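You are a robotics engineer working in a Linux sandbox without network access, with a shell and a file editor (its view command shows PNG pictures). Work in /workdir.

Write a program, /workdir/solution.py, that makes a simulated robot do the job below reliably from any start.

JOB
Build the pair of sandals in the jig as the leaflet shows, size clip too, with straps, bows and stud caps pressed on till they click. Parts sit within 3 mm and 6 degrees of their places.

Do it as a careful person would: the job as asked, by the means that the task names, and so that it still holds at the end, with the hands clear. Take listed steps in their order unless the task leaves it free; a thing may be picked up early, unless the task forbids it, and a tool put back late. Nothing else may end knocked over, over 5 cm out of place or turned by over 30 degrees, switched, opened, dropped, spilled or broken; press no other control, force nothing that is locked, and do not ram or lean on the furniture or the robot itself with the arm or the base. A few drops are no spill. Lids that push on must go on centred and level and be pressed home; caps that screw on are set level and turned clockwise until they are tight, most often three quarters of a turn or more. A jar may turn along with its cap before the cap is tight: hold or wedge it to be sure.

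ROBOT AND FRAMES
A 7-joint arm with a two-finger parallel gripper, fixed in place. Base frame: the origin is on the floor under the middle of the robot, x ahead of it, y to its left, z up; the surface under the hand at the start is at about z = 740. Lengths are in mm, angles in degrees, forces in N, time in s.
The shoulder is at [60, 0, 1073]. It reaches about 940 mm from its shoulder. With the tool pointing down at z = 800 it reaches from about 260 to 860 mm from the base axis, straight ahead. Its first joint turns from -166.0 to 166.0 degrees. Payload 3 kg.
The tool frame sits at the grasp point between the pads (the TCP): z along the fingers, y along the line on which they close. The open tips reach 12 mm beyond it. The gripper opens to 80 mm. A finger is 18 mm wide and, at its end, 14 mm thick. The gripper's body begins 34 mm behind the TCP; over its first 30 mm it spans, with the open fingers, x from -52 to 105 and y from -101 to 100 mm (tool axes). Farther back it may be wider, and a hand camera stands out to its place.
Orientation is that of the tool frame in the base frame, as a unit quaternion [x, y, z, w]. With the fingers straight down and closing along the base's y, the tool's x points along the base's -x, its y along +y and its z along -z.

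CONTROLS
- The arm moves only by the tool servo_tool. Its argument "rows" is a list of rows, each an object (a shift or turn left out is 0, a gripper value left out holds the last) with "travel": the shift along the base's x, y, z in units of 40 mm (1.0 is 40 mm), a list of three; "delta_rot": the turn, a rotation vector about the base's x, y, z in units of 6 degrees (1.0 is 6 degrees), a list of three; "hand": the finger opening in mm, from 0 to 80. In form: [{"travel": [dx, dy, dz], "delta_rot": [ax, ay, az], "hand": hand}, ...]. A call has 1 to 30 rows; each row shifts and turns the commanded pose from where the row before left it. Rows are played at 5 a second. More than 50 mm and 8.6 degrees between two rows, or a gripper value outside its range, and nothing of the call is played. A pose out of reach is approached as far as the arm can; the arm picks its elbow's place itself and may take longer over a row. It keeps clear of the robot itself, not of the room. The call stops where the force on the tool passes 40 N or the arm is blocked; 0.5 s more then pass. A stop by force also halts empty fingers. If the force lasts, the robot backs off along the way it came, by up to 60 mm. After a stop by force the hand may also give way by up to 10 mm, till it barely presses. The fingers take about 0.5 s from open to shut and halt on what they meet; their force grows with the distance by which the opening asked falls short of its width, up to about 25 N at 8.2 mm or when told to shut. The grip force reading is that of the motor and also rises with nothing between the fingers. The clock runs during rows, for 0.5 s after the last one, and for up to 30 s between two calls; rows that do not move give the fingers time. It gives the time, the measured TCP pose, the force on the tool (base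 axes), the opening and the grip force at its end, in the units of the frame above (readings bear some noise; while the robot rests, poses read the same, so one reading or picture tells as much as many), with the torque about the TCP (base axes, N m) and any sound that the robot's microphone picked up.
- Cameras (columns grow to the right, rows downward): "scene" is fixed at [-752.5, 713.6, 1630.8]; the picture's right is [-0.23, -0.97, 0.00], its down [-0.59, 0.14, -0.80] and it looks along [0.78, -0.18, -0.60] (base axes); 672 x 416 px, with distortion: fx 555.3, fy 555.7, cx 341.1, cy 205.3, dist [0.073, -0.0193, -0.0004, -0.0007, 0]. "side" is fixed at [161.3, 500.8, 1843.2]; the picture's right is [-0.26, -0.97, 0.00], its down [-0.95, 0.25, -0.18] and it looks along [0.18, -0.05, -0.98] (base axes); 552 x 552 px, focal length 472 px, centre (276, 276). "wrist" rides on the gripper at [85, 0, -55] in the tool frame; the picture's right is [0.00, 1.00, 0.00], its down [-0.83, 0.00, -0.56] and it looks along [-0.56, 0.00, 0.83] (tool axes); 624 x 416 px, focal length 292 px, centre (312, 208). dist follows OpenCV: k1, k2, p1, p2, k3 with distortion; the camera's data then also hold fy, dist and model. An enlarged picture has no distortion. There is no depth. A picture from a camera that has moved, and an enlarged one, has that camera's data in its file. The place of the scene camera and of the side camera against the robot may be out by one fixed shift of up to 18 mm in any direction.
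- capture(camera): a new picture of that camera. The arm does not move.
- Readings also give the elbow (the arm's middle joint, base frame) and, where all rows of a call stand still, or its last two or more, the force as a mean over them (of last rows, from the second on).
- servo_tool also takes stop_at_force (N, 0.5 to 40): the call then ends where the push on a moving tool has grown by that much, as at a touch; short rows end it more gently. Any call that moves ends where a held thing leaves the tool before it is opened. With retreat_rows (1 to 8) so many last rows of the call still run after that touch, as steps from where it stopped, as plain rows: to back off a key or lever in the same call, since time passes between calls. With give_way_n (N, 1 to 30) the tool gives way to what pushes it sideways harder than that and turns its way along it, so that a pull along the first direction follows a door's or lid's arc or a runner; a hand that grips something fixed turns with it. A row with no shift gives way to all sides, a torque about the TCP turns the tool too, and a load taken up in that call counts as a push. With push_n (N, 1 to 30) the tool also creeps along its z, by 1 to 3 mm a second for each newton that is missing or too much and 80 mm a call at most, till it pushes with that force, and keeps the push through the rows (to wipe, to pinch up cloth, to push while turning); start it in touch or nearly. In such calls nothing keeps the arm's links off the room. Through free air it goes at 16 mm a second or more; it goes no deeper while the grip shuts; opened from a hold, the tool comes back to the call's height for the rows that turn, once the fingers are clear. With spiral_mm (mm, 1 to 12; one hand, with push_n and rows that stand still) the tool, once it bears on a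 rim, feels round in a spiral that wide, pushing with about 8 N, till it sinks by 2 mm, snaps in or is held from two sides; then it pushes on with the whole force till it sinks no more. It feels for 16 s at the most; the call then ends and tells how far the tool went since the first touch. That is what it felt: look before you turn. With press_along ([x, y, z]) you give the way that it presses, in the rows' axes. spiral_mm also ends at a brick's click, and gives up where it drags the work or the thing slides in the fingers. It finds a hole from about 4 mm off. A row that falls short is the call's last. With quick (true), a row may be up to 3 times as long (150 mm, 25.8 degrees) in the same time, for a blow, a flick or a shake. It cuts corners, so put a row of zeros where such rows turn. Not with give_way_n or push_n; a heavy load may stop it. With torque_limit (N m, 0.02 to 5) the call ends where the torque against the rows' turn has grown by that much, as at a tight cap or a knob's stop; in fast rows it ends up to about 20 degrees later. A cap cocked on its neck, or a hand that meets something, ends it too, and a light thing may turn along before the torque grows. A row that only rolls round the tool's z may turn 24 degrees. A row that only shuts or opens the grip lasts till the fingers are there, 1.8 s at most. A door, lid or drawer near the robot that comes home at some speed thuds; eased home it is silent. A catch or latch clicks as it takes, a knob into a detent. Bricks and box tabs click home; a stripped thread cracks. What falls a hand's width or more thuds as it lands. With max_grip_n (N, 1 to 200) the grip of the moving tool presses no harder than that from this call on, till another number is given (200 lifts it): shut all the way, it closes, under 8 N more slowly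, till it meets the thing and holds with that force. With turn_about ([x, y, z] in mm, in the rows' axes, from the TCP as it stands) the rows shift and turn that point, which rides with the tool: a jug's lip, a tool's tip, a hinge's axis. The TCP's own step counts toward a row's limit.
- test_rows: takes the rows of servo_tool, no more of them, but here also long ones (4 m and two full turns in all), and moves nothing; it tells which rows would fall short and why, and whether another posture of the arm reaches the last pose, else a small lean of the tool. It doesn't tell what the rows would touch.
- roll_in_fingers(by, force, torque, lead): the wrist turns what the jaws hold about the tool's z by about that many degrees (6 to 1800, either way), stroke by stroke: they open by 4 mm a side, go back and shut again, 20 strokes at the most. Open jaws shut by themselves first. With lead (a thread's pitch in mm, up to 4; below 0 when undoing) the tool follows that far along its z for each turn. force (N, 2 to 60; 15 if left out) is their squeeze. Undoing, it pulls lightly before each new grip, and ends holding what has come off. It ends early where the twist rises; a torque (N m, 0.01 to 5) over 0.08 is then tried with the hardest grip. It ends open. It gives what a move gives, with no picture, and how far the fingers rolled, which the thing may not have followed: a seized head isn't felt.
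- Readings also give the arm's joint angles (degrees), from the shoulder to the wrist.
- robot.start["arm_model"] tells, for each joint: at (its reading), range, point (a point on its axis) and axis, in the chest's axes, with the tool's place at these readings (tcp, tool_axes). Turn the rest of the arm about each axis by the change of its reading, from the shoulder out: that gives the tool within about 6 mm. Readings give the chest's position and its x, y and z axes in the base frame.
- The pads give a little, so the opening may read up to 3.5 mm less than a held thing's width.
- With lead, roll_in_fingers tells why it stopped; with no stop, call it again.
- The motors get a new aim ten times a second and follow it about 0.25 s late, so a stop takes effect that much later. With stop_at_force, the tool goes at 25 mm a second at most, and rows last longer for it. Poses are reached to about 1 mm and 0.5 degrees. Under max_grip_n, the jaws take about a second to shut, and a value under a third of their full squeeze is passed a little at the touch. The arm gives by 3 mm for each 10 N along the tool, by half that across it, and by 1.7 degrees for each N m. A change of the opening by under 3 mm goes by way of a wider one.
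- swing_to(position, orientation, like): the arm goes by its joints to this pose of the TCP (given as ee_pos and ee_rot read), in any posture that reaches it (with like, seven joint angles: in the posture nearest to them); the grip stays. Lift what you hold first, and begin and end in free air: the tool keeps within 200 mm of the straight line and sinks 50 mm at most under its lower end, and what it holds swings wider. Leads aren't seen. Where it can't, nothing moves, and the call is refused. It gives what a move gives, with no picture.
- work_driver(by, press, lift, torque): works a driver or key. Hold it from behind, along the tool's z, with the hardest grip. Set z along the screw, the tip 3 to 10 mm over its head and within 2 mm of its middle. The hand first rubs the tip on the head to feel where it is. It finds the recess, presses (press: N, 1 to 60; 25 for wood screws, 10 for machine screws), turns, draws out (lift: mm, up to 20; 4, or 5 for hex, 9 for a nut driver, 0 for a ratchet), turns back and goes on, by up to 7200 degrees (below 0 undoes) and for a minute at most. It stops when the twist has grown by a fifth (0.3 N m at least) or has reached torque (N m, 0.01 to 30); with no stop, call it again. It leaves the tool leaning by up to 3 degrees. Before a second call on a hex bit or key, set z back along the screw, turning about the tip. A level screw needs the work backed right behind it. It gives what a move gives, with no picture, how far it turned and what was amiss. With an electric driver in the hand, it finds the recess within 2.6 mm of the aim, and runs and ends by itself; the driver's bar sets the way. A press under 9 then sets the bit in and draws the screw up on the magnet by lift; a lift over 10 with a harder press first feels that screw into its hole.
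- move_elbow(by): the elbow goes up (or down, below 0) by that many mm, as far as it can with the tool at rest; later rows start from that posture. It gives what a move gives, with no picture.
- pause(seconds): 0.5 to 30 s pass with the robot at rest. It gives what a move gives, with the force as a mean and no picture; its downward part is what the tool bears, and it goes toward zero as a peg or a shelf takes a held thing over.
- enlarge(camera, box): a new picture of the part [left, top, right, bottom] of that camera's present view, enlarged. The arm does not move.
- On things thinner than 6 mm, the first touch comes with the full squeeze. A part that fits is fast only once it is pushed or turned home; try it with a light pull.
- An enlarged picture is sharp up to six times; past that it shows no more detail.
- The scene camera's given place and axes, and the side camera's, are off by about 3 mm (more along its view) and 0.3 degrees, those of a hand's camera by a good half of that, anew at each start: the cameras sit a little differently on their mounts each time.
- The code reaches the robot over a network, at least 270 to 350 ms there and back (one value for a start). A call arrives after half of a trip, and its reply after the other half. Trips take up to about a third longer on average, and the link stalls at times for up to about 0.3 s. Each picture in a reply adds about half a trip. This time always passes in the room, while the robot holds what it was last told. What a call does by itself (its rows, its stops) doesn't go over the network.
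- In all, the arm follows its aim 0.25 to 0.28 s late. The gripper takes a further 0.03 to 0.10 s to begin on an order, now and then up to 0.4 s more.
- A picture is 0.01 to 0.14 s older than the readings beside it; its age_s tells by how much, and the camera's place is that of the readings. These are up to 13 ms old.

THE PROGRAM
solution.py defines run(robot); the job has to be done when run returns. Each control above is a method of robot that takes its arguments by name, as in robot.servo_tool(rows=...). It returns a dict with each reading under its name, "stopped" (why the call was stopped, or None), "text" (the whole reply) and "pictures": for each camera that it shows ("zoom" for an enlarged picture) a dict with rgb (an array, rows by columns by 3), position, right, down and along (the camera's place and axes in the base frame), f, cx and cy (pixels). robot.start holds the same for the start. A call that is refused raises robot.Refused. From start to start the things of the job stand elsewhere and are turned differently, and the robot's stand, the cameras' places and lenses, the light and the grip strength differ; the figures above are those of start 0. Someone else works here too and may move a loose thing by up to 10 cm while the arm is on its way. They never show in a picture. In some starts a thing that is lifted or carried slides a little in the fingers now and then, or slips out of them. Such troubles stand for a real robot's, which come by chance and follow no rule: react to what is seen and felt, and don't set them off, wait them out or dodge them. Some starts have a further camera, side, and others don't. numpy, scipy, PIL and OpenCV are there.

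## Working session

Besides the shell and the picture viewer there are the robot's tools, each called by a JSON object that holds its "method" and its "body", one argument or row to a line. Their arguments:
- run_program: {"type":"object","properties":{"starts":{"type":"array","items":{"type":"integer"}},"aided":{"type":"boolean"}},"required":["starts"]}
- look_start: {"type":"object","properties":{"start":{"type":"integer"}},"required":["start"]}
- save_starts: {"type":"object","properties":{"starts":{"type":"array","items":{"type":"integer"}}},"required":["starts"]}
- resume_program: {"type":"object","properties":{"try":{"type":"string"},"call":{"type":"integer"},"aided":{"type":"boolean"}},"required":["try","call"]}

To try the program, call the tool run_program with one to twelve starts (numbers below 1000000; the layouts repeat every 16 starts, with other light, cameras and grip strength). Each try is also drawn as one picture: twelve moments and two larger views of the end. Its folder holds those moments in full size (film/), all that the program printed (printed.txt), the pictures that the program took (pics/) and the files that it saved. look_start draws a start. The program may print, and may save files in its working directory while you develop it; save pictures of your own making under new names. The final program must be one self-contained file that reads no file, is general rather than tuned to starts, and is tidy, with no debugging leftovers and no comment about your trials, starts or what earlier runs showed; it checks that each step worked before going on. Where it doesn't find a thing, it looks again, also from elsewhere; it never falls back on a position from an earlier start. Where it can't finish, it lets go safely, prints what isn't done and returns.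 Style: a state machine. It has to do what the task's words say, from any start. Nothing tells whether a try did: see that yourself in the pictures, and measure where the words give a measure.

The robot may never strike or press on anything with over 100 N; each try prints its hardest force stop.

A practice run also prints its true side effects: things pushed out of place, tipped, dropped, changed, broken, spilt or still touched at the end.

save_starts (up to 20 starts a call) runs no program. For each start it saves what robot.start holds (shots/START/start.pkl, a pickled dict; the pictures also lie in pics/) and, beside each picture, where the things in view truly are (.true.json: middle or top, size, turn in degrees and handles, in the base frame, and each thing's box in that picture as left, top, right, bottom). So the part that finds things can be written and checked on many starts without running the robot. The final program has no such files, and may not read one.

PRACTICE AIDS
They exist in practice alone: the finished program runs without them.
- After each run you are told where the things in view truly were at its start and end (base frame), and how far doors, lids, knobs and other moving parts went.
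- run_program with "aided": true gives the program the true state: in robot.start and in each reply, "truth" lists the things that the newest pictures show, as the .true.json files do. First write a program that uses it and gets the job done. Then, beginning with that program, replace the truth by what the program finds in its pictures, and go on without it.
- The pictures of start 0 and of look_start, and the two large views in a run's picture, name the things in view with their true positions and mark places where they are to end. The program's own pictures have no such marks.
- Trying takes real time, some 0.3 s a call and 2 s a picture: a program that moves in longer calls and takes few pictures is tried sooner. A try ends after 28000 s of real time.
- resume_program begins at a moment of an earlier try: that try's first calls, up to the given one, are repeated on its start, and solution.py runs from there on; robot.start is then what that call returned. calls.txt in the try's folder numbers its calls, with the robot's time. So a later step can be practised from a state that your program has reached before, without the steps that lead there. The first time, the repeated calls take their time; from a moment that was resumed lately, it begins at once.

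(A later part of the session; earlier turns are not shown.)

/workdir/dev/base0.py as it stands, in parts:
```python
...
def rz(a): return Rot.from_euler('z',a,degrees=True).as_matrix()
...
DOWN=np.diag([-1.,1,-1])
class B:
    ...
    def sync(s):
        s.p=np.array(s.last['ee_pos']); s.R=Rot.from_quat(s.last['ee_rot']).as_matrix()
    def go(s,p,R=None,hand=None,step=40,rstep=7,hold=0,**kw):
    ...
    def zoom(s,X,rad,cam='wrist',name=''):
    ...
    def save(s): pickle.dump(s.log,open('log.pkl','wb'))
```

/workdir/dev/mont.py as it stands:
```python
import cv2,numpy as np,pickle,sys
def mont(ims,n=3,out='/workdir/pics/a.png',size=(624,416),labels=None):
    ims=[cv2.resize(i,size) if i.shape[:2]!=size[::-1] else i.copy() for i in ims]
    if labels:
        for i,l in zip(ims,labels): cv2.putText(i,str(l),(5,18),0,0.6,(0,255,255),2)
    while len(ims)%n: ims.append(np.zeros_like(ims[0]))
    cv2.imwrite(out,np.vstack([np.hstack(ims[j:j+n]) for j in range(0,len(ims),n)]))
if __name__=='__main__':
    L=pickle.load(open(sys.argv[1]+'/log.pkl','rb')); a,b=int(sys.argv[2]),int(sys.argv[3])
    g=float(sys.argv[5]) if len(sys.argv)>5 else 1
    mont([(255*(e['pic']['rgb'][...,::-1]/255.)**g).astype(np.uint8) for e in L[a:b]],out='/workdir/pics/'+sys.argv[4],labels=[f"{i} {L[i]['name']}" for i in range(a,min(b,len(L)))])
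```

View /workdir/pics/a.png

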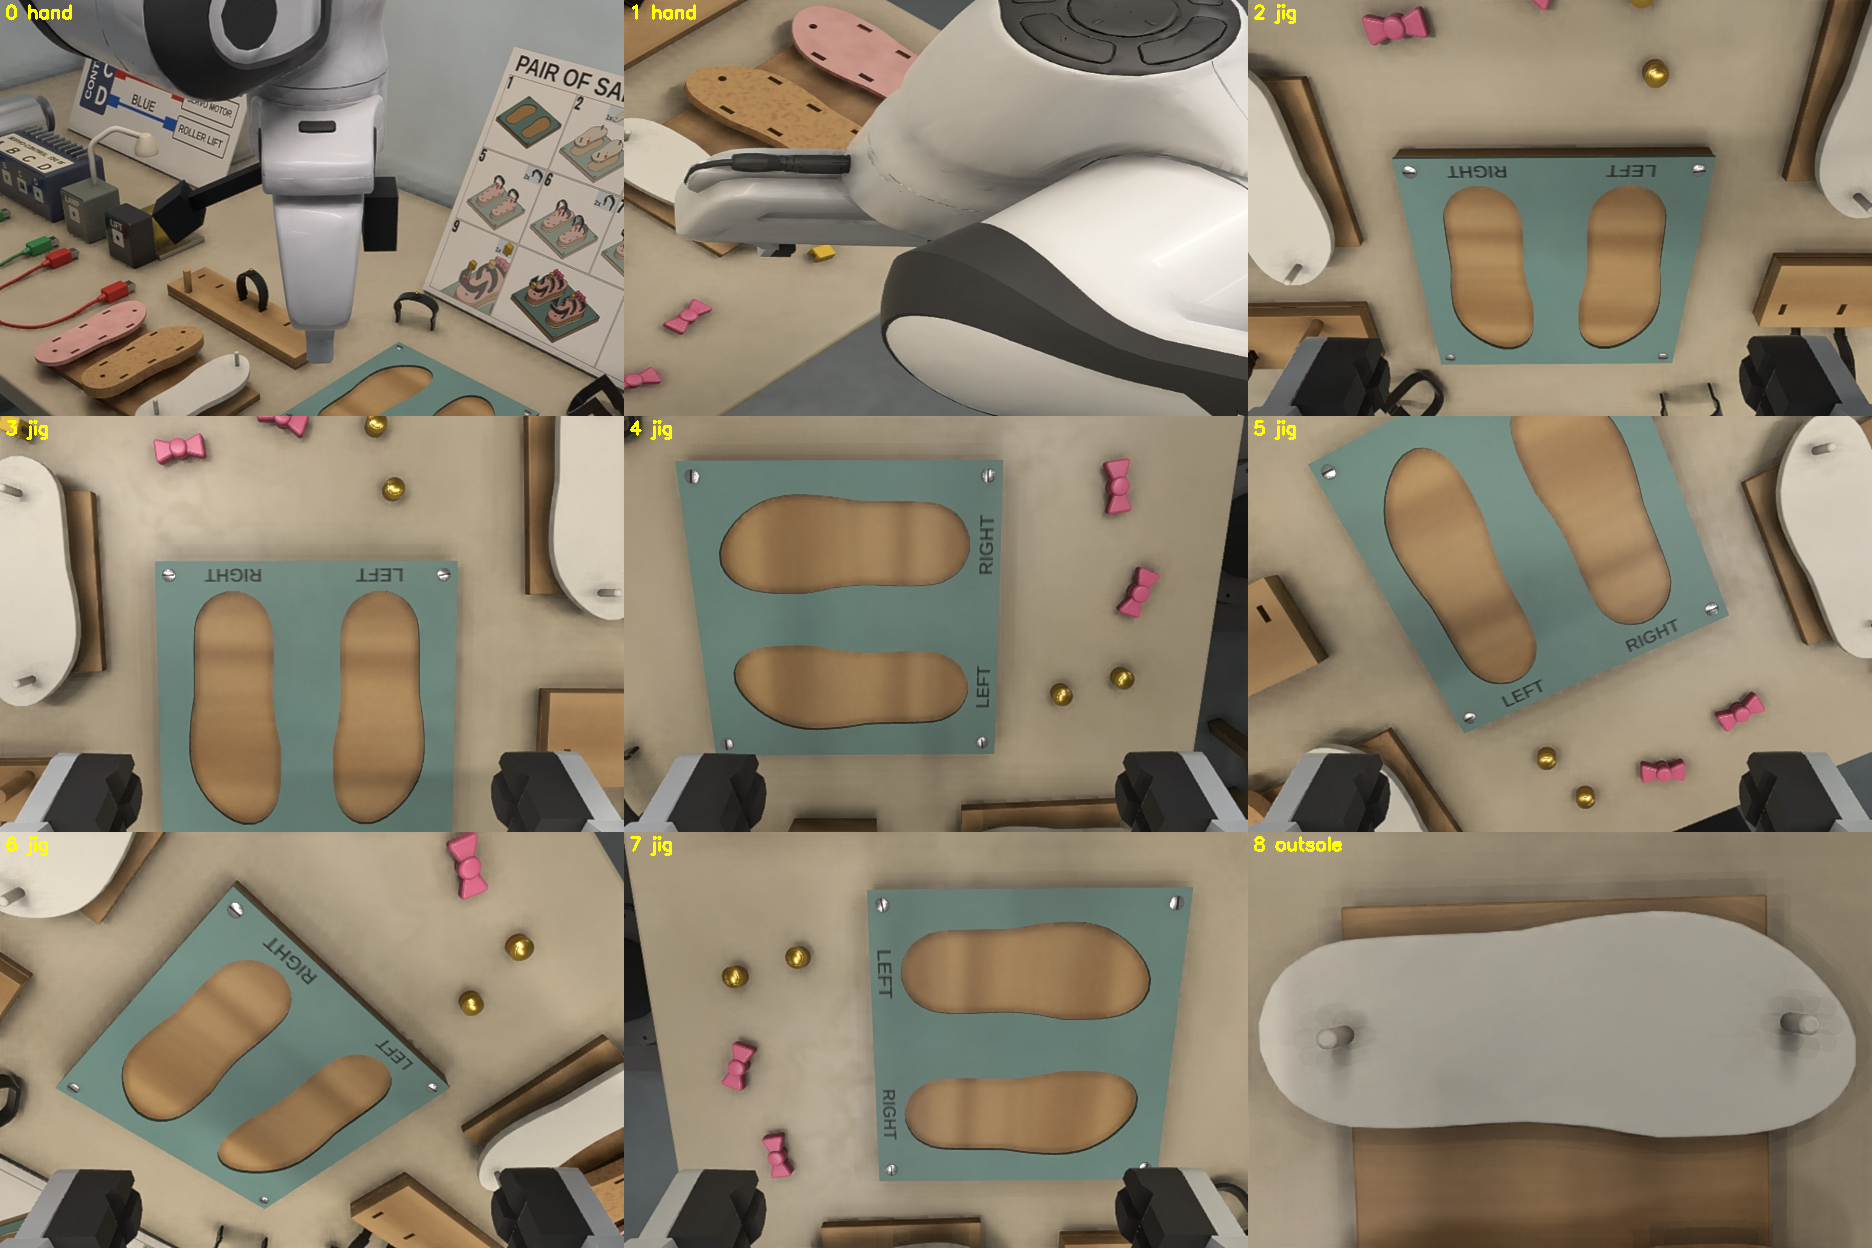

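View /workdir/pics/b.png

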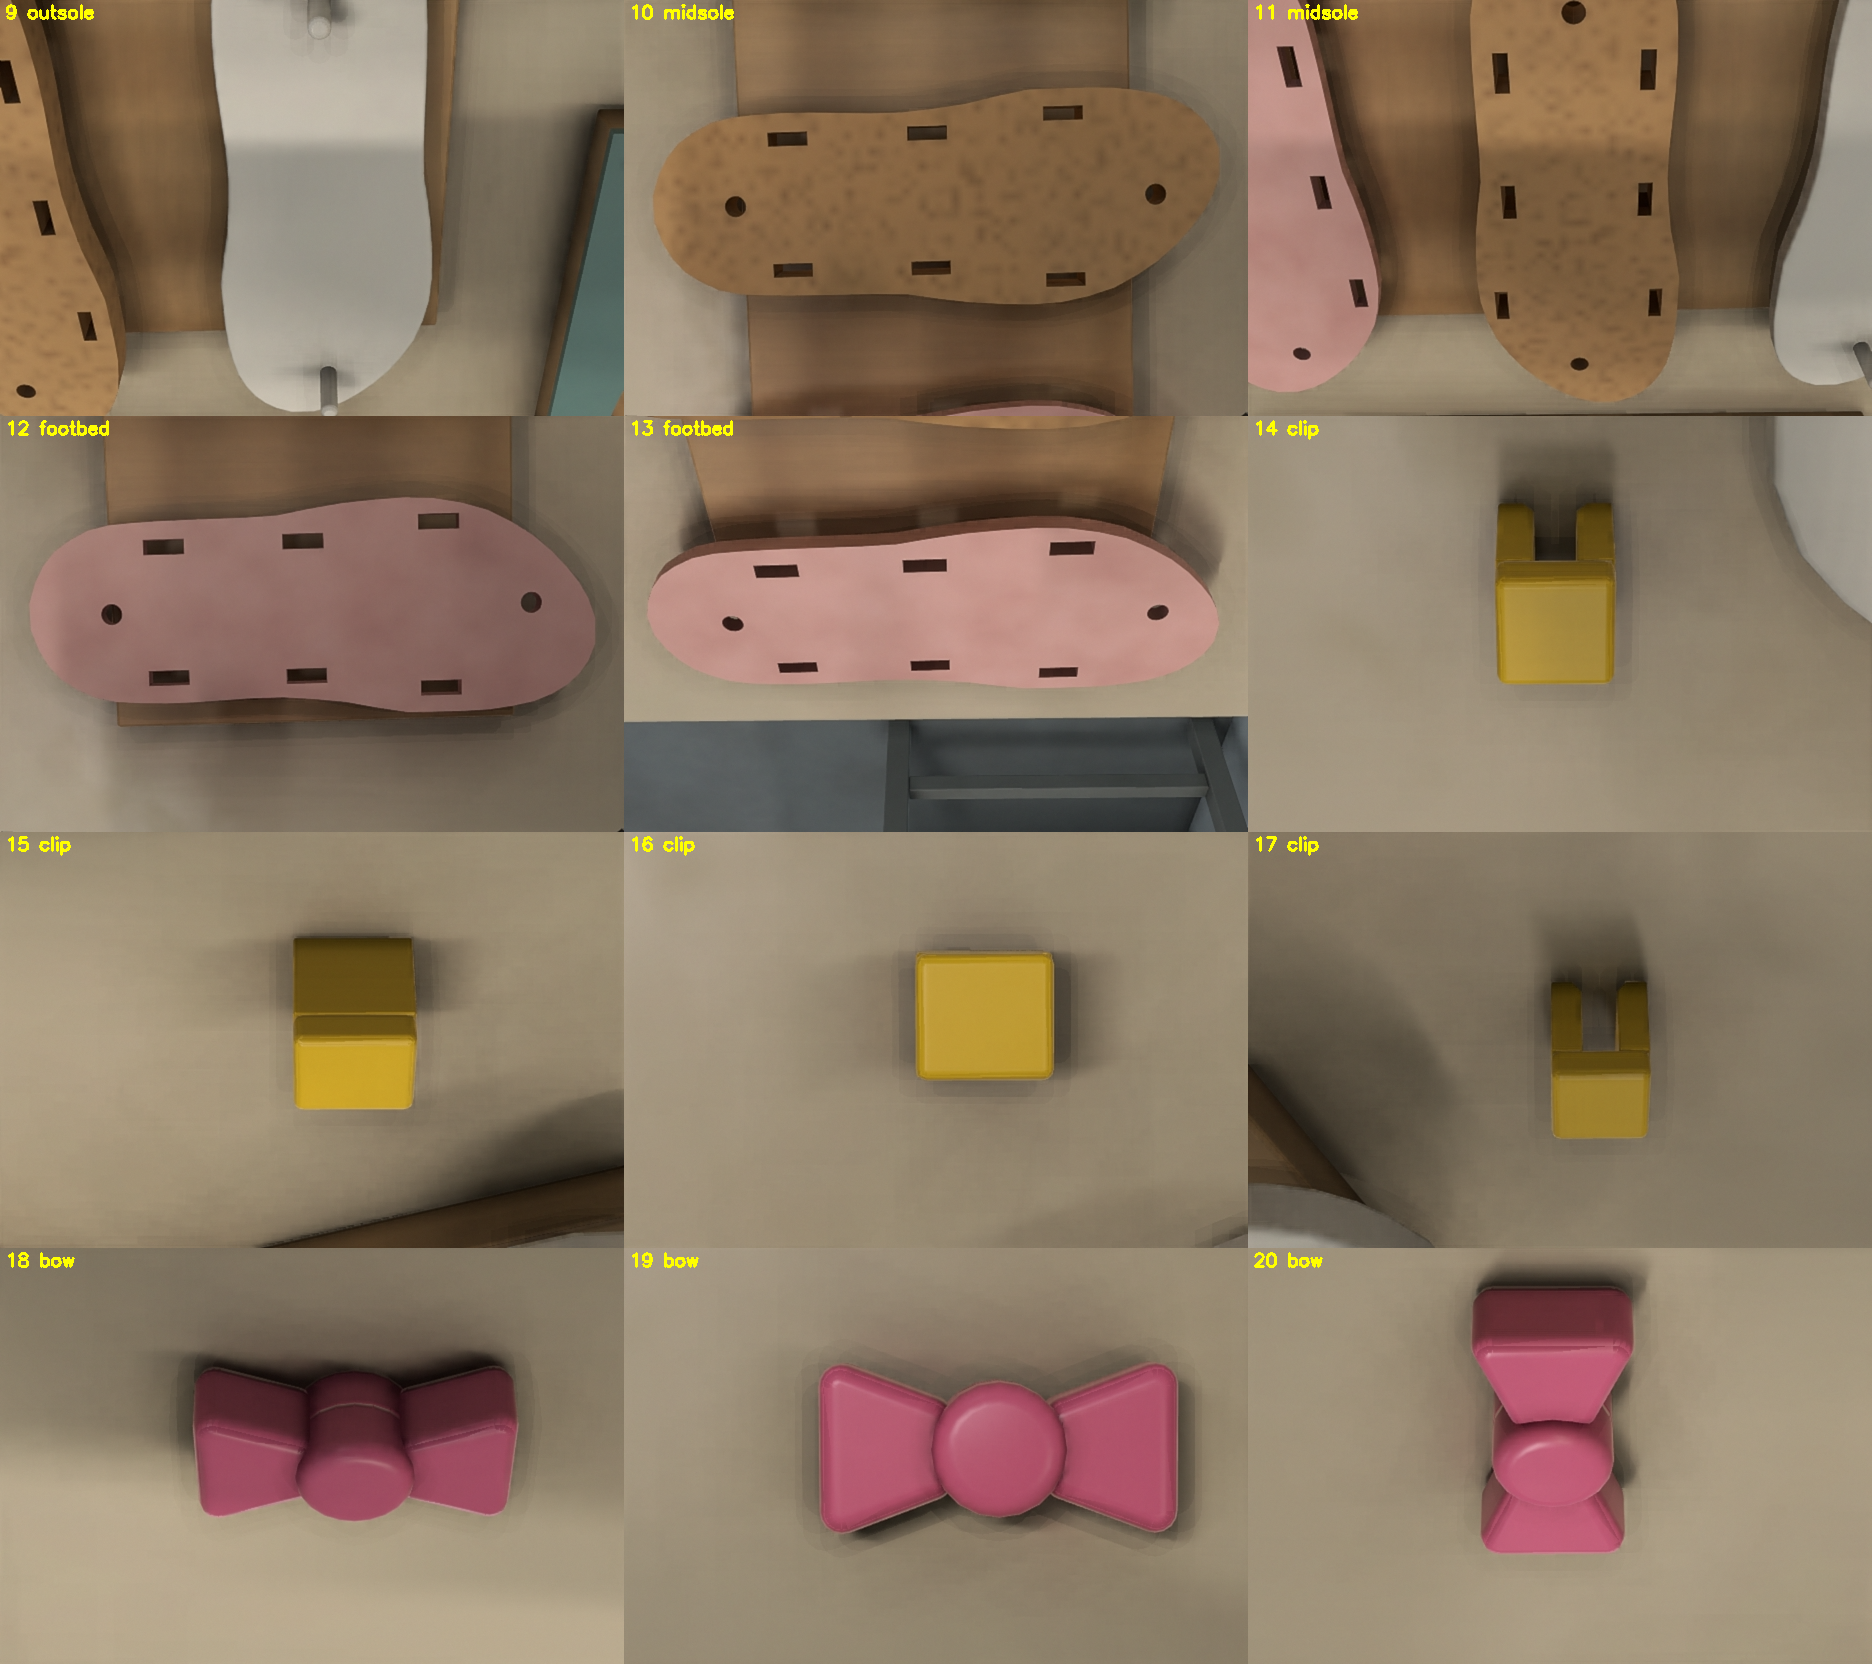

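View /workdir/pics/c.png

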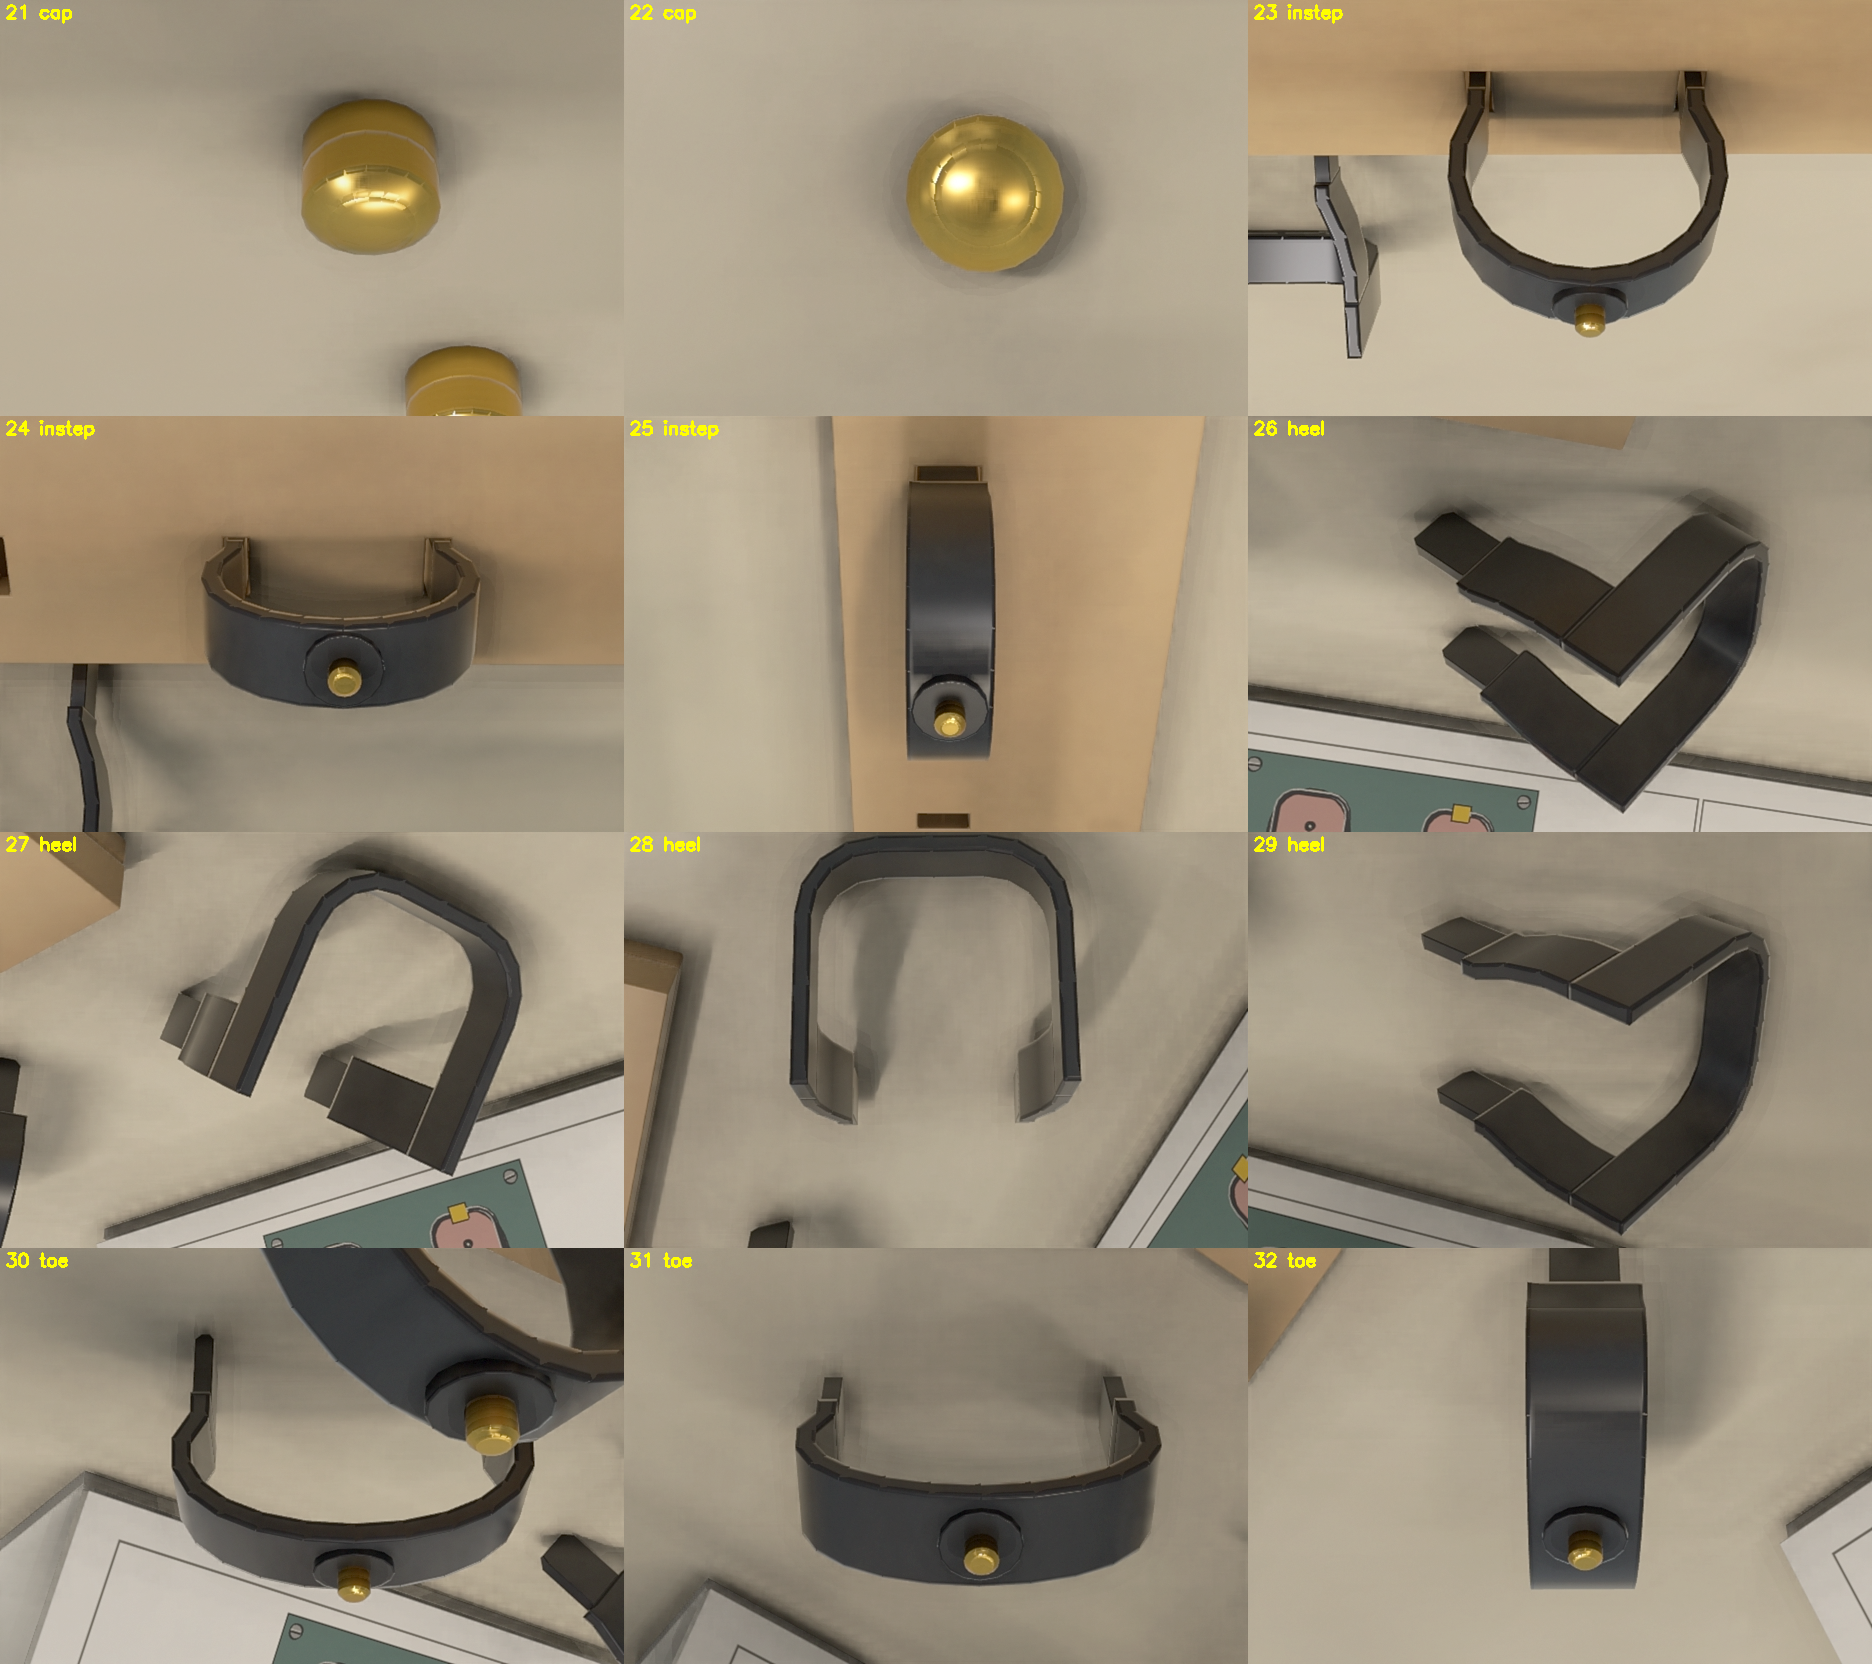

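```bash
cd /workdir; cat > t2.py <<'E'
import pickle, numpy as np, cv2
from scipy.spatial.transform import Rotation as Rot
np.set_printoptions(suppress=True,precision=2,linewidth=150)
A0=np.array([[0,1,0],[-0.8269,0,-0.5623],[-0.5623,0,0.8269]]).T
ref=None
for i in range(16):
    s=pickle.load(open(f'shots/{i}/start.pkl','rb')); P=s['pictures']['wrist']
    R=Rot.from_quat(s['ee_rot']).as_matrix(); A=np.array([P['right'],P['down'],P['along']]).T
    g=cv2.cvtColor(P['rgb'],cv2.COLOR_RGB2GRAY).astype(np.float32)
    if ref is None: ref=g
    sh=[]
    for x0,x1 in((120,196),(428,505)):
        W=np.eye(2,3,dtype=np.float32)
        m=np.zeros((60,x1-x0),np.uint8); 
        cv2.fillPoly(m,[np.array([(45,2),(72,2),(68,40),(50,55),(5,55)]) if x0<200 else np.array([(76-45,2),(4,2),(8,40),(26,55),(71,55)])],255)
        try: cc,W=cv2.findTransformECC(ref[315:375,x0:x1],g[315:375,x0:x1],W,cv2.MOTION_TRANSLATION,(3,100,1e-5),m,3)
        except Exception: W[:]=99
        sh+=list(W[:,2])
    print(i,R.T@(P['position']-s['ee_pos']),np.degrees(Rot.from_matrix(R.T@A@A0.T).as_rotvec()),np.array(sh),P['f'],P['rgb'].shape,list(P.keys())[7:])
L=pickle.load(open('runs/003_start3/log.pkl','rb'))
for e in L[2:12]:
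    s=e['read'];P=e['pic']
    R=Rot.from_quat(s['ee_rot']).as_matrix(); A=np.array([P['right'],P['down'],P['along']]).T
    print(R.T@(P['position']-s['ee_pos']),np.degrees(Rot.from_matrix(R.T@A@A0.T).as_rotvec()),s['ee_rot'],s['chest position'])
# FK check
m=pickle.load(open('shots/3/start.pkl','rb'))['arm_model']
def fk(q):
    p=np.array(m['tcp'],float);R=np.array(m['tool_axes']).T
    for j in range(6,-1,-1):
        a=np.array(m['axis'][j]);Q=Rot.from_rotvec(a/np.linalg.norm(a)*np.radians(q[j]-m['at'][j])).as_matrix();c=np.array(m['point'][j])
        p=c+Q@(p-c);R=Q@R
    return p+[0,0,1073],R
for e in L[2::3]:
    s=e['read'];p,R=fk(s['joint angles']);print(p-s['ee_pos'],np.degrees(Rot.from_matrix(R.T@Rot.from_quat(s['ee_rot']).as_matrix()).as_rotvec()))
E
python3 t2.py
cat dev/base0.py > solution.py; cat >> solution.py <<'E'
def run(robot):
    b=B(robot)
    R=rz(45)@DOWN; P=np.array([430,465,820.])
    b.go(P,R)
    print('repeat to the same target')
    for i in range(8): b.sync(); b.go(P,R)
    print('zero rows')
    for i in range(5): b.sync(); b.go(b.p,b.R)
    print('pause')
    for i in range(3): b.last=robot.pause(seconds=1); print(b.last['ee_pos'],b.last['ee_rot'],b.last['wrist_force'])
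    print(b.last['text'])
    print('with hold')
    for i in range(6): b.sync(); b.go(P,R,hold=4)
    print(b.last['text'])
    print('10 mm up/down')
    for i in range(8): b.sync(); b.go(P+[0,0,10*(i%2)],R,step=2)
    print('10 mm up/down guarded')
    for i in range(6): b.sync(); b.go(P+[0,0,10*(i%2)],R,step=2,stop_at_force=5)
    print('100 mm')
    for i in range(4): b.sync(); b.go(P+[0,0,100*(1-i%2)],R)
    b.sync(); b.go([330,330,900],R)
    for w in (80,53,30,14,0):
        b.sync(); b.go(b.p,b.R,hand=w,hold=3)
        b.zoom(b.p,45 if w>40 else 28,name='fingers%d'%w)
    b.zoom(b.p+[0,0,40],70,'scene','hand')
    for yaw in (0,90,180):
        b.sync(); b.go([400,100,1100],rz(yaw)@DOWN,hand=40); b.zoom(b.p+[0,0,60],95,'scene','hand')
    b.save()
E
```

```text
0 [ 85.9   0.5 -54.8] [ 0.09 -0.05 -0.01] [ 0.  0.  0. -0.] 292.0 (416, 624, 3) ['age_s', 'rgb']
1 [ 84.2   0.6 -54.7] [ 0.1  -0.05  0.02] [-2.51 -9.65  1.6  -6.67] 292.0 (416, 624, 3) ['age_s', 'rgb']
2 [ 84.7  -1.  -54.6] [ 0.    0.04 -0.12] [-8.46 -5.62 -7.43 -4.69] 292.0 (416, 624, 3) ['age_s', 'rgb']
3 [ 85.   -1.2 -54.7] [-0.02 -0.06 -0.07] [-6.66  4.17  7.63  2.25] 292.0 (416, 624, 3) ['age_s', 'rgb']
4 [ 85.5   1.  -54.6] [ 0.04 -0.07  0.02] [-4.48 -4.9   3.7   1.54] 292.0 (416, 624, 3) ['age_s', 'rgb']
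5 [ 83.7  -0.2 -54.4] [-0.01  0.05 -0.11] [-6.91 -3.31  4.34 -3.56] 292.0 (416, 624, 3) ['age_s', 'rgb']
6 [ 83.8  -0.5 -54.3] [-0.01  0.02  0.12] [-5.37 -2.94 -2.89 -2.91] 292.0 (416, 624, 3) ['age_s', 'rgb']
7 [ 85.8   1.1 -54.6] [ 0.05 -0.    0.02] [-3.49 -6.8   4.84 -6.87] 292.0 (416, 624, 3) ['age_s', 'rgb']
8 [ 84.5   0.8 -54.8] [0.01 0.04 0.08] [-6.35 -1.47  2.93 -0.79] 292.0 (416, 624, 3) ['age_s', 'rgb']
9 [ 86.5   0.  -54.4] [ 0.04 -0.07  0.06] [-6.4   3.2   1.94  3.48] 292.0 (416, 624, 3) ['age_s', 'rgb']
10 [ 84.1    1.11 -54.8 ] [-0.08  0.06 -0.14] [-5.16 -6.4   3.97 -6.74] 292.0 (416, 624, 3) ['age_s', 'rgb']
11 [ 85.8  -0.5 -55. ] [-0.1  -0.02 -0.04] [-0.88 -7.47  3.55 -5.57] 292.0 (416, 624, 3) ['age_s', 'rgb']
12 [ 84.2   0.4 -54.4] [ 0.06 -0.1  -0.01] [-8.4  -1.22  0.59 -1.82] 292.0 (416, 624, 3) ['age_s', 'rgb']
13 [ 84.5  -0.2 -54.8] [-0.02 -0.03  0.  ] [ -3.26 -11.5    0.33 -10.02] 292.0 (416, 624, 3) ['age_s', 'rgb']
14 [ 84.4  -1.  -54.6] [ 0.08 -0.04 -0.03] [-0.43 -8.34 -3.54 -7.98] 292.0 (416, 624, 3) ['age_s', 'rgb']
15 [ 84.1  -1.  -54.5] [-0.02 -0.04 -0.02] [-8.3  -5.43 -2.3  -5.26] 292.0 (416, 624, 3) ['age_s', 'rgb']
[ 86.01  -0.61 -54.12] [-0.08 -0.02  0.13] [-0.383, 0.924, -0.001, -0.002] [0.1, -0.2, 1073.1]
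[ 85.64  -0.87 -54.19] [ 0.01 -0.02  0.02] [-0.371, 0.892, -0.098, -0.239] [0.2, 0.0, 1073.1]
[ 86.14   1.   -54.58] [-0.01 -0.05  0.17] [0.91, -0.375, 0.161, 0.068] [0.1, -0.1, 1073.1]
[ 84.53   0.98 -54.72] [-0.06  0.07  0.16] [0.97, 0.171, 0.172, -0.028] [0.2, 0.0, 1073.1]
[ 86.32  -0.15 -54.52] [-0.01  0.05 -0.25] [-0.707, 0.708, -0.001, 0.002] [0.1, -0.1, 1073.1]
[ 84.59  -1.53 -54.96] [ 0.06 -0.   -0.1 ] [0.379, 0.909, 0.068, -0.16] [0.1, -0.1, 1073.1]
[ 84.24  -0.9  -54.97] [-0.12 -0.05 -0.02] [0.37, 0.892, 0.099, -0.24] [0.1, -0.1, 1073.1]
[ 85.98  -0.87 -54.56] [ 0.02 -0.09  0.1 ] [-0.382, 0.924, -0.001, -0.003] [0.1, -0.1, 1073.1]
[ 84.37  -1.05 -55.08] [ 0.02 -0.06 -0.1 ] [0.371, 0.891, 0.101, -0.242] [0.1, -0.1, 1073.1]
[ 85.78  -0.67 -54.59] [-0.04 -0.06 -0.03] [-0.383, 0.924, -0.001, 0.001] [0.1, -0.1, 1073.1]
[ 0.39 -0.2  -0.16] [ 0.05 -0.04 -0.07]
[ 0.93 -0.21  0.66] [-0.02 -0.08 -0.12]
[ 0.15 -0.05 -0.01] [ 0.15  0.   -0.08]
[-0.18  0.63 -0.34] [0.05 0.01 0.17]
[ 0.45 -0.42 -0.22] [-0.02 -0.05  0.07]
[-0.05  0.49 -0.01] [-0.06  0.06  0.12]
[-0.22  0.29  0.16] [ 0.06 -0.09  0.01]
[ 0.41 -0.08  0.14] [ 0.    0.05 -0.01]
[-0.37  0.02  0.26] [ 0.01 -0.01  0.07]
[-0.06 -0.02  0.02] [-0.02 -0.06  0.02]
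[0.16 0.31 0.18] [ 0.    0.04 -0.06]
```

{"method": "run_program", "body": {
  "starts": [3],
  "aided": true
}}

```text
start 3: the program ran to its end; ended at 92 s after 59 calls; force stops 0; side effects: none; picture: runs/004_start3/film.png
truly, at the start (base frame, mm): rubber outsole middle [538.0, 320.0, 772.0], turned -44.0 degrees; cork midsole middle [182.0, 594.0, 766.0], turned -43.0 degrees; pink footbed middle [668.0, 195.0, 762.0], turned -44.0 degrees; rubber outsole middle [248.0, 534.0, 772.0], turned -43.0 degrees; cork midsole middle [603.0, 258.0, 766.0], turned -44.0 degrees; pink footbed middle [116.0, 655.0, 762.0], turned -43.0 degrees; size clip middle [476.0, 238.0, 747.0], turned 115.0 degrees; heel strap middle [383.0, 713.0, 748.0], turned 134.0 degrees; instep strap middle [298.0, 726.0, 774.0], turned -46.0 degrees; toe strap middle [499.0, 699.0, 762.0], turned 155.0 degrees; pink bow middle [411.0, 322.0, 745.0], turned -37.0 degrees; gold stud cap middle [309.0, 402.0, 746.0], turned -149.0 degrees; heel strap middle [679.0, 507.0, 748.0], turned -117.0 degrees; instep strap middle [721.0, 370.0, 774.0], turned -44.0 degrees; toe strap middle [744.0, 438.0, 762.0], turned -10.0 degrees; pink bow middle [349.0, 356.0, 745.0], turned 113.0 degrees
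truly, at the end (base frame, mm): rubber outsole middle [538.0, 320.0, 772.0], turned -44.0 degrees; cork midsole middle [182.0, 594.0, 766.0], turned -43.0 degrees; pink footbed middle [668.0, 195.0, 762.0], turned -44.0 degrees; rubber outsole middle [248.0, 534.0, 772.0], turned -43.0 degrees; cork midsole middle [603.0, 258.0, 766.0], turned -44.0 degrees; pink footbed middle [116.0, 655.0, 762.0], turned -43.0 degrees; size clip middle [476.0, 238.0, 747.0], turned 115.0 degrees; heel strap middle [383.0, 713.0, 748.0], turned 134.0 degrees; instep strap middle [298.0, 726.0, 774.0], turned -46.0 degrees; toe strap middle [499.0, 699.0, 762.0], turned 155.0 degrees; pink bow middle [411.0, 322.0, 745.0], turned -37.0 degrees; gold stud cap middle [309.0, 402.0, 746.0], turned -149.0 degrees; heel strap middle [679.0, 507.0, 748.0], turned -117.0 degrees; instep strap middle [721.0, 370.0, 774.0], turned -44.0 degrees; toe strap middle [744.0, 438.0, 762.0], turned -10.0 degrees; pink bow middle [349.0, 356.0, 745.0], turned 113.0 degrees
, 10.8] F [0.4, -0.7, -0.3] w 79.8 0.8s 56.3
go 6 err [ 0.2 -0.5 -0.3] [0.   0.   0.03] None [44.3, 30.2, 7.0, 117.3, -6.5, 32.9, 10.9] F [1.0, 1.0, -1.5] w 79.8 1.0s 58.4
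go 6 err [ 0.5  0.2 -0.3] [0.   0.   0.03] None [44.2, 29.1, 7.2, 117.4, -6.3, 33.9, 10.7] F [-0.1, 0.5, 1.1] w 79.8 0.7s 60.4
100 mm
go 3 err [-0.6 -0.8  0.3] [ 0.04 -0.11  0.03] None [42.8, 18.7, 9.0, 117.4, -4.2, 44.0, 9.3] F [-1.0, 0.5, -1.0] w 79.8 0.5s 61.9
go 3 err [ 0.3  0.  -0.8] [0.   0.   0.03] None [45.2, 30.3, 6.2, 117.2, -5.8, 32.8, 10.4] F [0.8, 0.0, 0.8] w 79.8 0.8s 63.3
go 3 err [0.5 0.6 0.2] [ 0.04 -0.11  0.03] None [43.8, 19.0, 8.0, 117.0, -3.8, 44.1, 9.1] F [0.3, 0.0, -0.8] w 79.8 0.5s 64.8
go 3 err [0.3 0.7 0.2] [0.02 0.26 0.03] None [44.3, 30.3, 7.1, 117.0, -6.1, 33.2, 10.5] F [-1.5, 0.6, 0.0] w 79.8 0.6s 66.4
go 5 err [-0.8 -0.8  0.6] [0.06 0.15 0.03] None [40.4, -2.8, 10.4, 151.4, 1.4, 31.4, 4.6] F [0.1, 0.7, 0.0] w 79.8 0.7s 68.4
go 1 err [0.1 0.1 0. ] [-0.04  0.11  0.  ] None [40.4, -2.7, 10.4, 151.3, 1.4, 31.6, 4.6] F [-0.2, 0.2, -0.2] w 79.8 1.0s 70.1
zoom fingers80 1.47 times; it has an f, cx and cy of its own 0.6s
go 1 err [0. 0. 0.] [0. 0. 0.] None [40.4, -2.7, 10.4, 151.3, 1.4, 31.6, 4.6] F [0.1, -1.2, -0.7] w 53.1 0.7s 72.5
zoom fingers53 1.47 times; it has an f, cx and cy of its own 0.6s
go 1 err [0. 0. 0.] [0. 0. 0.] None [40.4, -2.7, 10.4, 151.3, 1.4, 31.6, 4.6] F [-0.4, -0.3, -0.3] w 30.2 0.7s 75.0
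zoom fingers30 2.38 times; it has an f, cx and cy of its own 0.9s
go 1 err [0. 0. 0.] [0. 0. 0.] None [40.4, -2.7, 10.4, 151.3, 1.4, 31.6, 4.6] F [-0.4, 0.3, -0.2] w 13.7 0.9s 77.4
zoom fingers14 2.38 times; it has an f, cx and cy of its own 0.6s
go 1 err [0. 0. 0.] [0. 0. 0.] None [40.4, -2.7, 10.4, 151.3, 1.4, 31.6, 4.6] F [-0.2, 0.1, -0.3] w 0.1 0.6s 79.8
zoom fingers0 2.38 times; it has an f, cx and cy of its own 0.6s
zoom hand 4.44 times; it has an f, cx and cy of its own 0.9s
go 8 err [-1.3  0.6 -0.6] [ 0.11 -0.11  0.  ] None [20.8, -36.6, -3.8, 148.9, -2.4, 67.6, 18.7] F [0.3, 0.0, -0.3] w 39.9 1.1s 83.4
zoom hand 1.94 times; it has an f, cx and cy of its own 0.9s
go 13 err [0.5 0.2 0.2] [-0.   -0.16  0.  ] None [40.3, -38.7, -20.8, 148.1, -13.8, 69.3, -61.3] F [-0.4, 0.1, -0.6] w 39.9 1.6s 87.4
zoom hand 1.94 times; it has an f, cx and cy of its own 1.0s
go 13 err [ 0.4  0.1 -0.3] [-0.   -0.11  0.  ] None [61.0, -46.4, -37.4, 147.1, -27.2, 74.4, -139.0] F [0.1, -0.5, 0.2] w 39.9 1.5s 91.4
zoom hand 1.94 times; it has an f, cx and cy of its own 0.8s
```

```bash
cd /workdir; sed 's/None \[.*\] F/F/' runs/004_start3/printed.txt | cut -c1-90 | grep -v '^chest\|^elbow\|^joint\|^zoom' | head -70; python3 dev/mont.py runs/004_start3 0 9 a.png 0.7
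```

```text
go 7 err [-0.5  0.2  1.1] [-0.19  0.17  0.18] F [0.8, 0.2, -0.1] w 79.8 0.8s 2.1
repeat to the same target
go 1 err [ 0.6 -0.4 -0.8] [0.   0.   0.03] F [-0.6, 0.1, -0.3] w 79.8 0.4s 3.1
go 1 err [ 0.5 -0.1  0.6] [0.   0.   0.03] F [-0.3, 0.5, 0.0] w 79.8 0.4s 4.2
go 1 err [-0.5 -0.5 -0.7] [0.   0.   0.03] F [-0.6, -0.2, -0.5] w 79.8 0.4s 5.2
go 1 err [-0.6  0.9 -0.5] [0.   0.   0.03] F [-1.0, -0.5, -0.4] w 79.8 0.7s 6.3
go 1 err [ 0.6 -0.4  0.8] [0.   0.   0.03] F [-0.9, -0.6, 0.6] w 79.8 0.4s 7.4
go 1 err [ 0.3 -0.2 -0.8] [0.   0.   0.03] F [0.2, -0.8, -0.1] w 79.8 0.4s 8.5
go 1 err [-0.6  0.7  0.7] [0.   0.   0.03] F [0.9, -0.5, 1.4] w 79.8 0.4s 9.6
go 1 err [-0.5 -0.5  0.5] [ 0.    0.   -0.48] F [-0.1, 0.2, 1.0] w 79.8 0.4s 10.7
zero rows
go 1 err [ 0.1  0.  -0.2] [0. 0. 0.] F [-0.1, 1.0, 0.2] w 79.8 0.7s 11.8
go 1 err [0. 0. 0.] [0. 0. 0.] F [0.4, -1.2, -0.1] w 79.8 0.4s 12.8
go 1 err [0. 0. 0.] [0. 0. 0.] F [0.8, -0.1, -0.2] w 79.8 0.4s 13.9
go 1 err [0. 0. 0.] [0. 0. 0.] F [0.6, 0.2, 0.7] w 79.8 0.4s 15.0
go 1 err [0. 0. 0.] [0. 0. 0.] F [1.8, -0.1, 0.3] w 79.8 0.4s 16.1
pause
[429.6, 464.5, 820.3] [-0.379, 0.926, 0.0, 0.0] [0.4, 0.6, -0.1]
[429.6, 464.5, 820.3] [-0.379, 0.926, 0.0, 0.0] [0.6, 0.1, 0.7]
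[429.6, 464.5, 820.3] [-0.379, 0.926, 0.0, 0.0] [-0.3, -0.1, 0.8]
clock: 21.6
ee_pos: [429.6, 464.5, 820.3]
ee_rot: [-0.379, 0.926, 0.0, 0.0]
wrist_force: [-0.3, -0.1, 0.8]
mean force: [-0.11, 0.08, 0.03]
ft_torque: [0.0, 0.05, 0.0]
grip_width: 79.8
grasp_force: 0.1
with hold
go 1 err [ 0.9  0.4 -0.7] [0.   0.   0.03] F [0.4, -0.2, 0.0] w 79.8 1.0s 23.5
go 1 err [-0.1  0.5  0.1] [0.   0.   0.03] F [-1.1, -0.1, 0.0] w 79.8 0.6s 25.5
go 1 err [-0.1 -0.5  0.3] [0.   0.   0.03] F [-1.1, 0.5, -0.3] w 79.8 0.6s 27.4
go 1 err [-0.1 -0.5  0.3] [0.   0.   0.03] F [-0.1, 0.6, -0.3] w 79.8 1.0s 29.3
go 1 err [-0.1  0.5 -0.8] [0.   0.   0.03] F [0.6, 0.8, -0.1] w 79.8 0.7s 31.2
go 1 err [-0.2 -0.4  0.1] [0.   0.   0.03] F [-1.0, 0.2, -0.1] w 79.8 0.6s 33.0
clock: 33.0
ee_pos: [429.8, 464.6, 820.1]
ee_rot: [-0.383, 0.924, 0.0, 0.0]
wrist_force: [-1.0, 0.2, -0.1]
mean force: [0.19, -0.15, 0.24]
ft_torque: [0.0, -0.02, -0.03]
grip_width: 79.8
grasp_force: 0.0
10 mm up/down
go 1 err [-0.3  0.5 -0.1] [0.   0.   0.03] F [0.0, -0.5, 0.3] w 79.8 0.8s 34.2
go 6 err [ 0.2 -0.4  0.4] [0.   0.   0.03] F [0.1, 0.1, 0.4] w 79.8 0.7s 36.2
go 6 err [0.9 0.6 0.1] [0.   0.   0.03] F [0.1, 0.3, -0.4] w 79.8 0.8s 38.5
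go 5 err [ 0.1 -0.2 -0.1] [0.   0.   0.03] F [0.0, -0.7, -0.4] w 79.8 1.1s 40.4
go 5 err [-0.4  0.   0.1] [0.   0.   0.03] F [-0.1, 0.9, 0.1] w 79.8 0.7s 42.3
go 5 err [ 0.6 -0.2 -0.2] [0.   0.   0.03] F [0.4, 0.1, 0.4] w 79.8 0.7s 44.1
go 5 err [ 0.1 -0.3  0.2] [0.   0.   0.03] F [-0.6, -0.4, 0.1] w 79.8 1.2s 46.0
go 5 err [-0.2 -0.2  0.6] [ 0.04 -0.11 -0.48] F [-0.2, -0.4, 0.0] w 79.8 0.6s 47.8
10 mm up/down guarded
go 6 err [ 0.   0.1 -0.7] [0.   0.   0.03] F [0.7, -0.5, 0.0] w 79.8 0.7s 50.0
go 6 err [0.3 0.9 0.8] [0.   0.   0.03] F [-0.4, 0.4, 0.5] w 79.8 1.1s 52.1
go 6 err [-0.4 -0.9 -0.8] [0.   0.   0.03] F [0.1, 0.2, 0.1] w 79.8 0.7s 54.1
go 6 err [-0.4  0.9  0. ] [ 0.04 -0.11  0.03] F [0.4, -0.7, -0.3] w 79.8 0.8s 56.3
go 6 err [ 0.2 -0.5 -0.3] [0.   0.   0.03] F [1.0, 1.0, -1.5] w 79.8 1.0s 58.4
go 6 err [ 0.5  0.2 -0.3] [0.   0.   0.03] F [-0.1, 0.5, 1.1] w 79.8 0.7s 60.4
100 mm
go 3 err [-0.6 -0.8  0.3] [ 0.04 -0.11  0.03] F [-1.0, 0.5, -1.0] w 79.8 0.5s 61.9
go 3 err [ 0.3  0.  -0.8] [0.   0.   0.03] F [0.8, 0.0, 0.8] w 79.8 0.8s 63.3
go 3 err [0.5 0.6 0.2] [ 0.04 -0.11  0.03] F [0.3, 0.0, -0.8] w 79.8 0.5s 64.8
go 3 err [0.3 0.7 0.2] [0.02 0.26 0.03] F [-1.5, 0.6, 0.0] w 79.8 0.6s 66.4
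go 5 err [-0.8 -0.8  0.6] [0.06 0.15 0.03] F [0.1, 0.7, 0.0] w 79.8 0.7s 68.4
go 1 err [0.1 0.1 0. ] [-0.04  0.11  0.  ] F [-0.2, 0.2, -0.2] w 79.8 1.0s 70.1
go 1 err [0. 0. 0.] [0. 0. 0.] F [0.1, -1.2, -0.7] w 53.1 0.7s 72.5
go 1 err [0. 0. 0.] [0. 0. 0.] F [-0.4, -0.3, -0.3] w 30.2 0.7s 75.0
go 1 err [0. 0. 0.] [0. 0. 0.] F [-0.4, 0.3, -0.2] w 13.7 0.9s 77.4
go 1 err [0. 0. 0.] [0. 0. 0.] F [-0.2, 0.1, -0.3] w 0.1 0.6s 79.8
```

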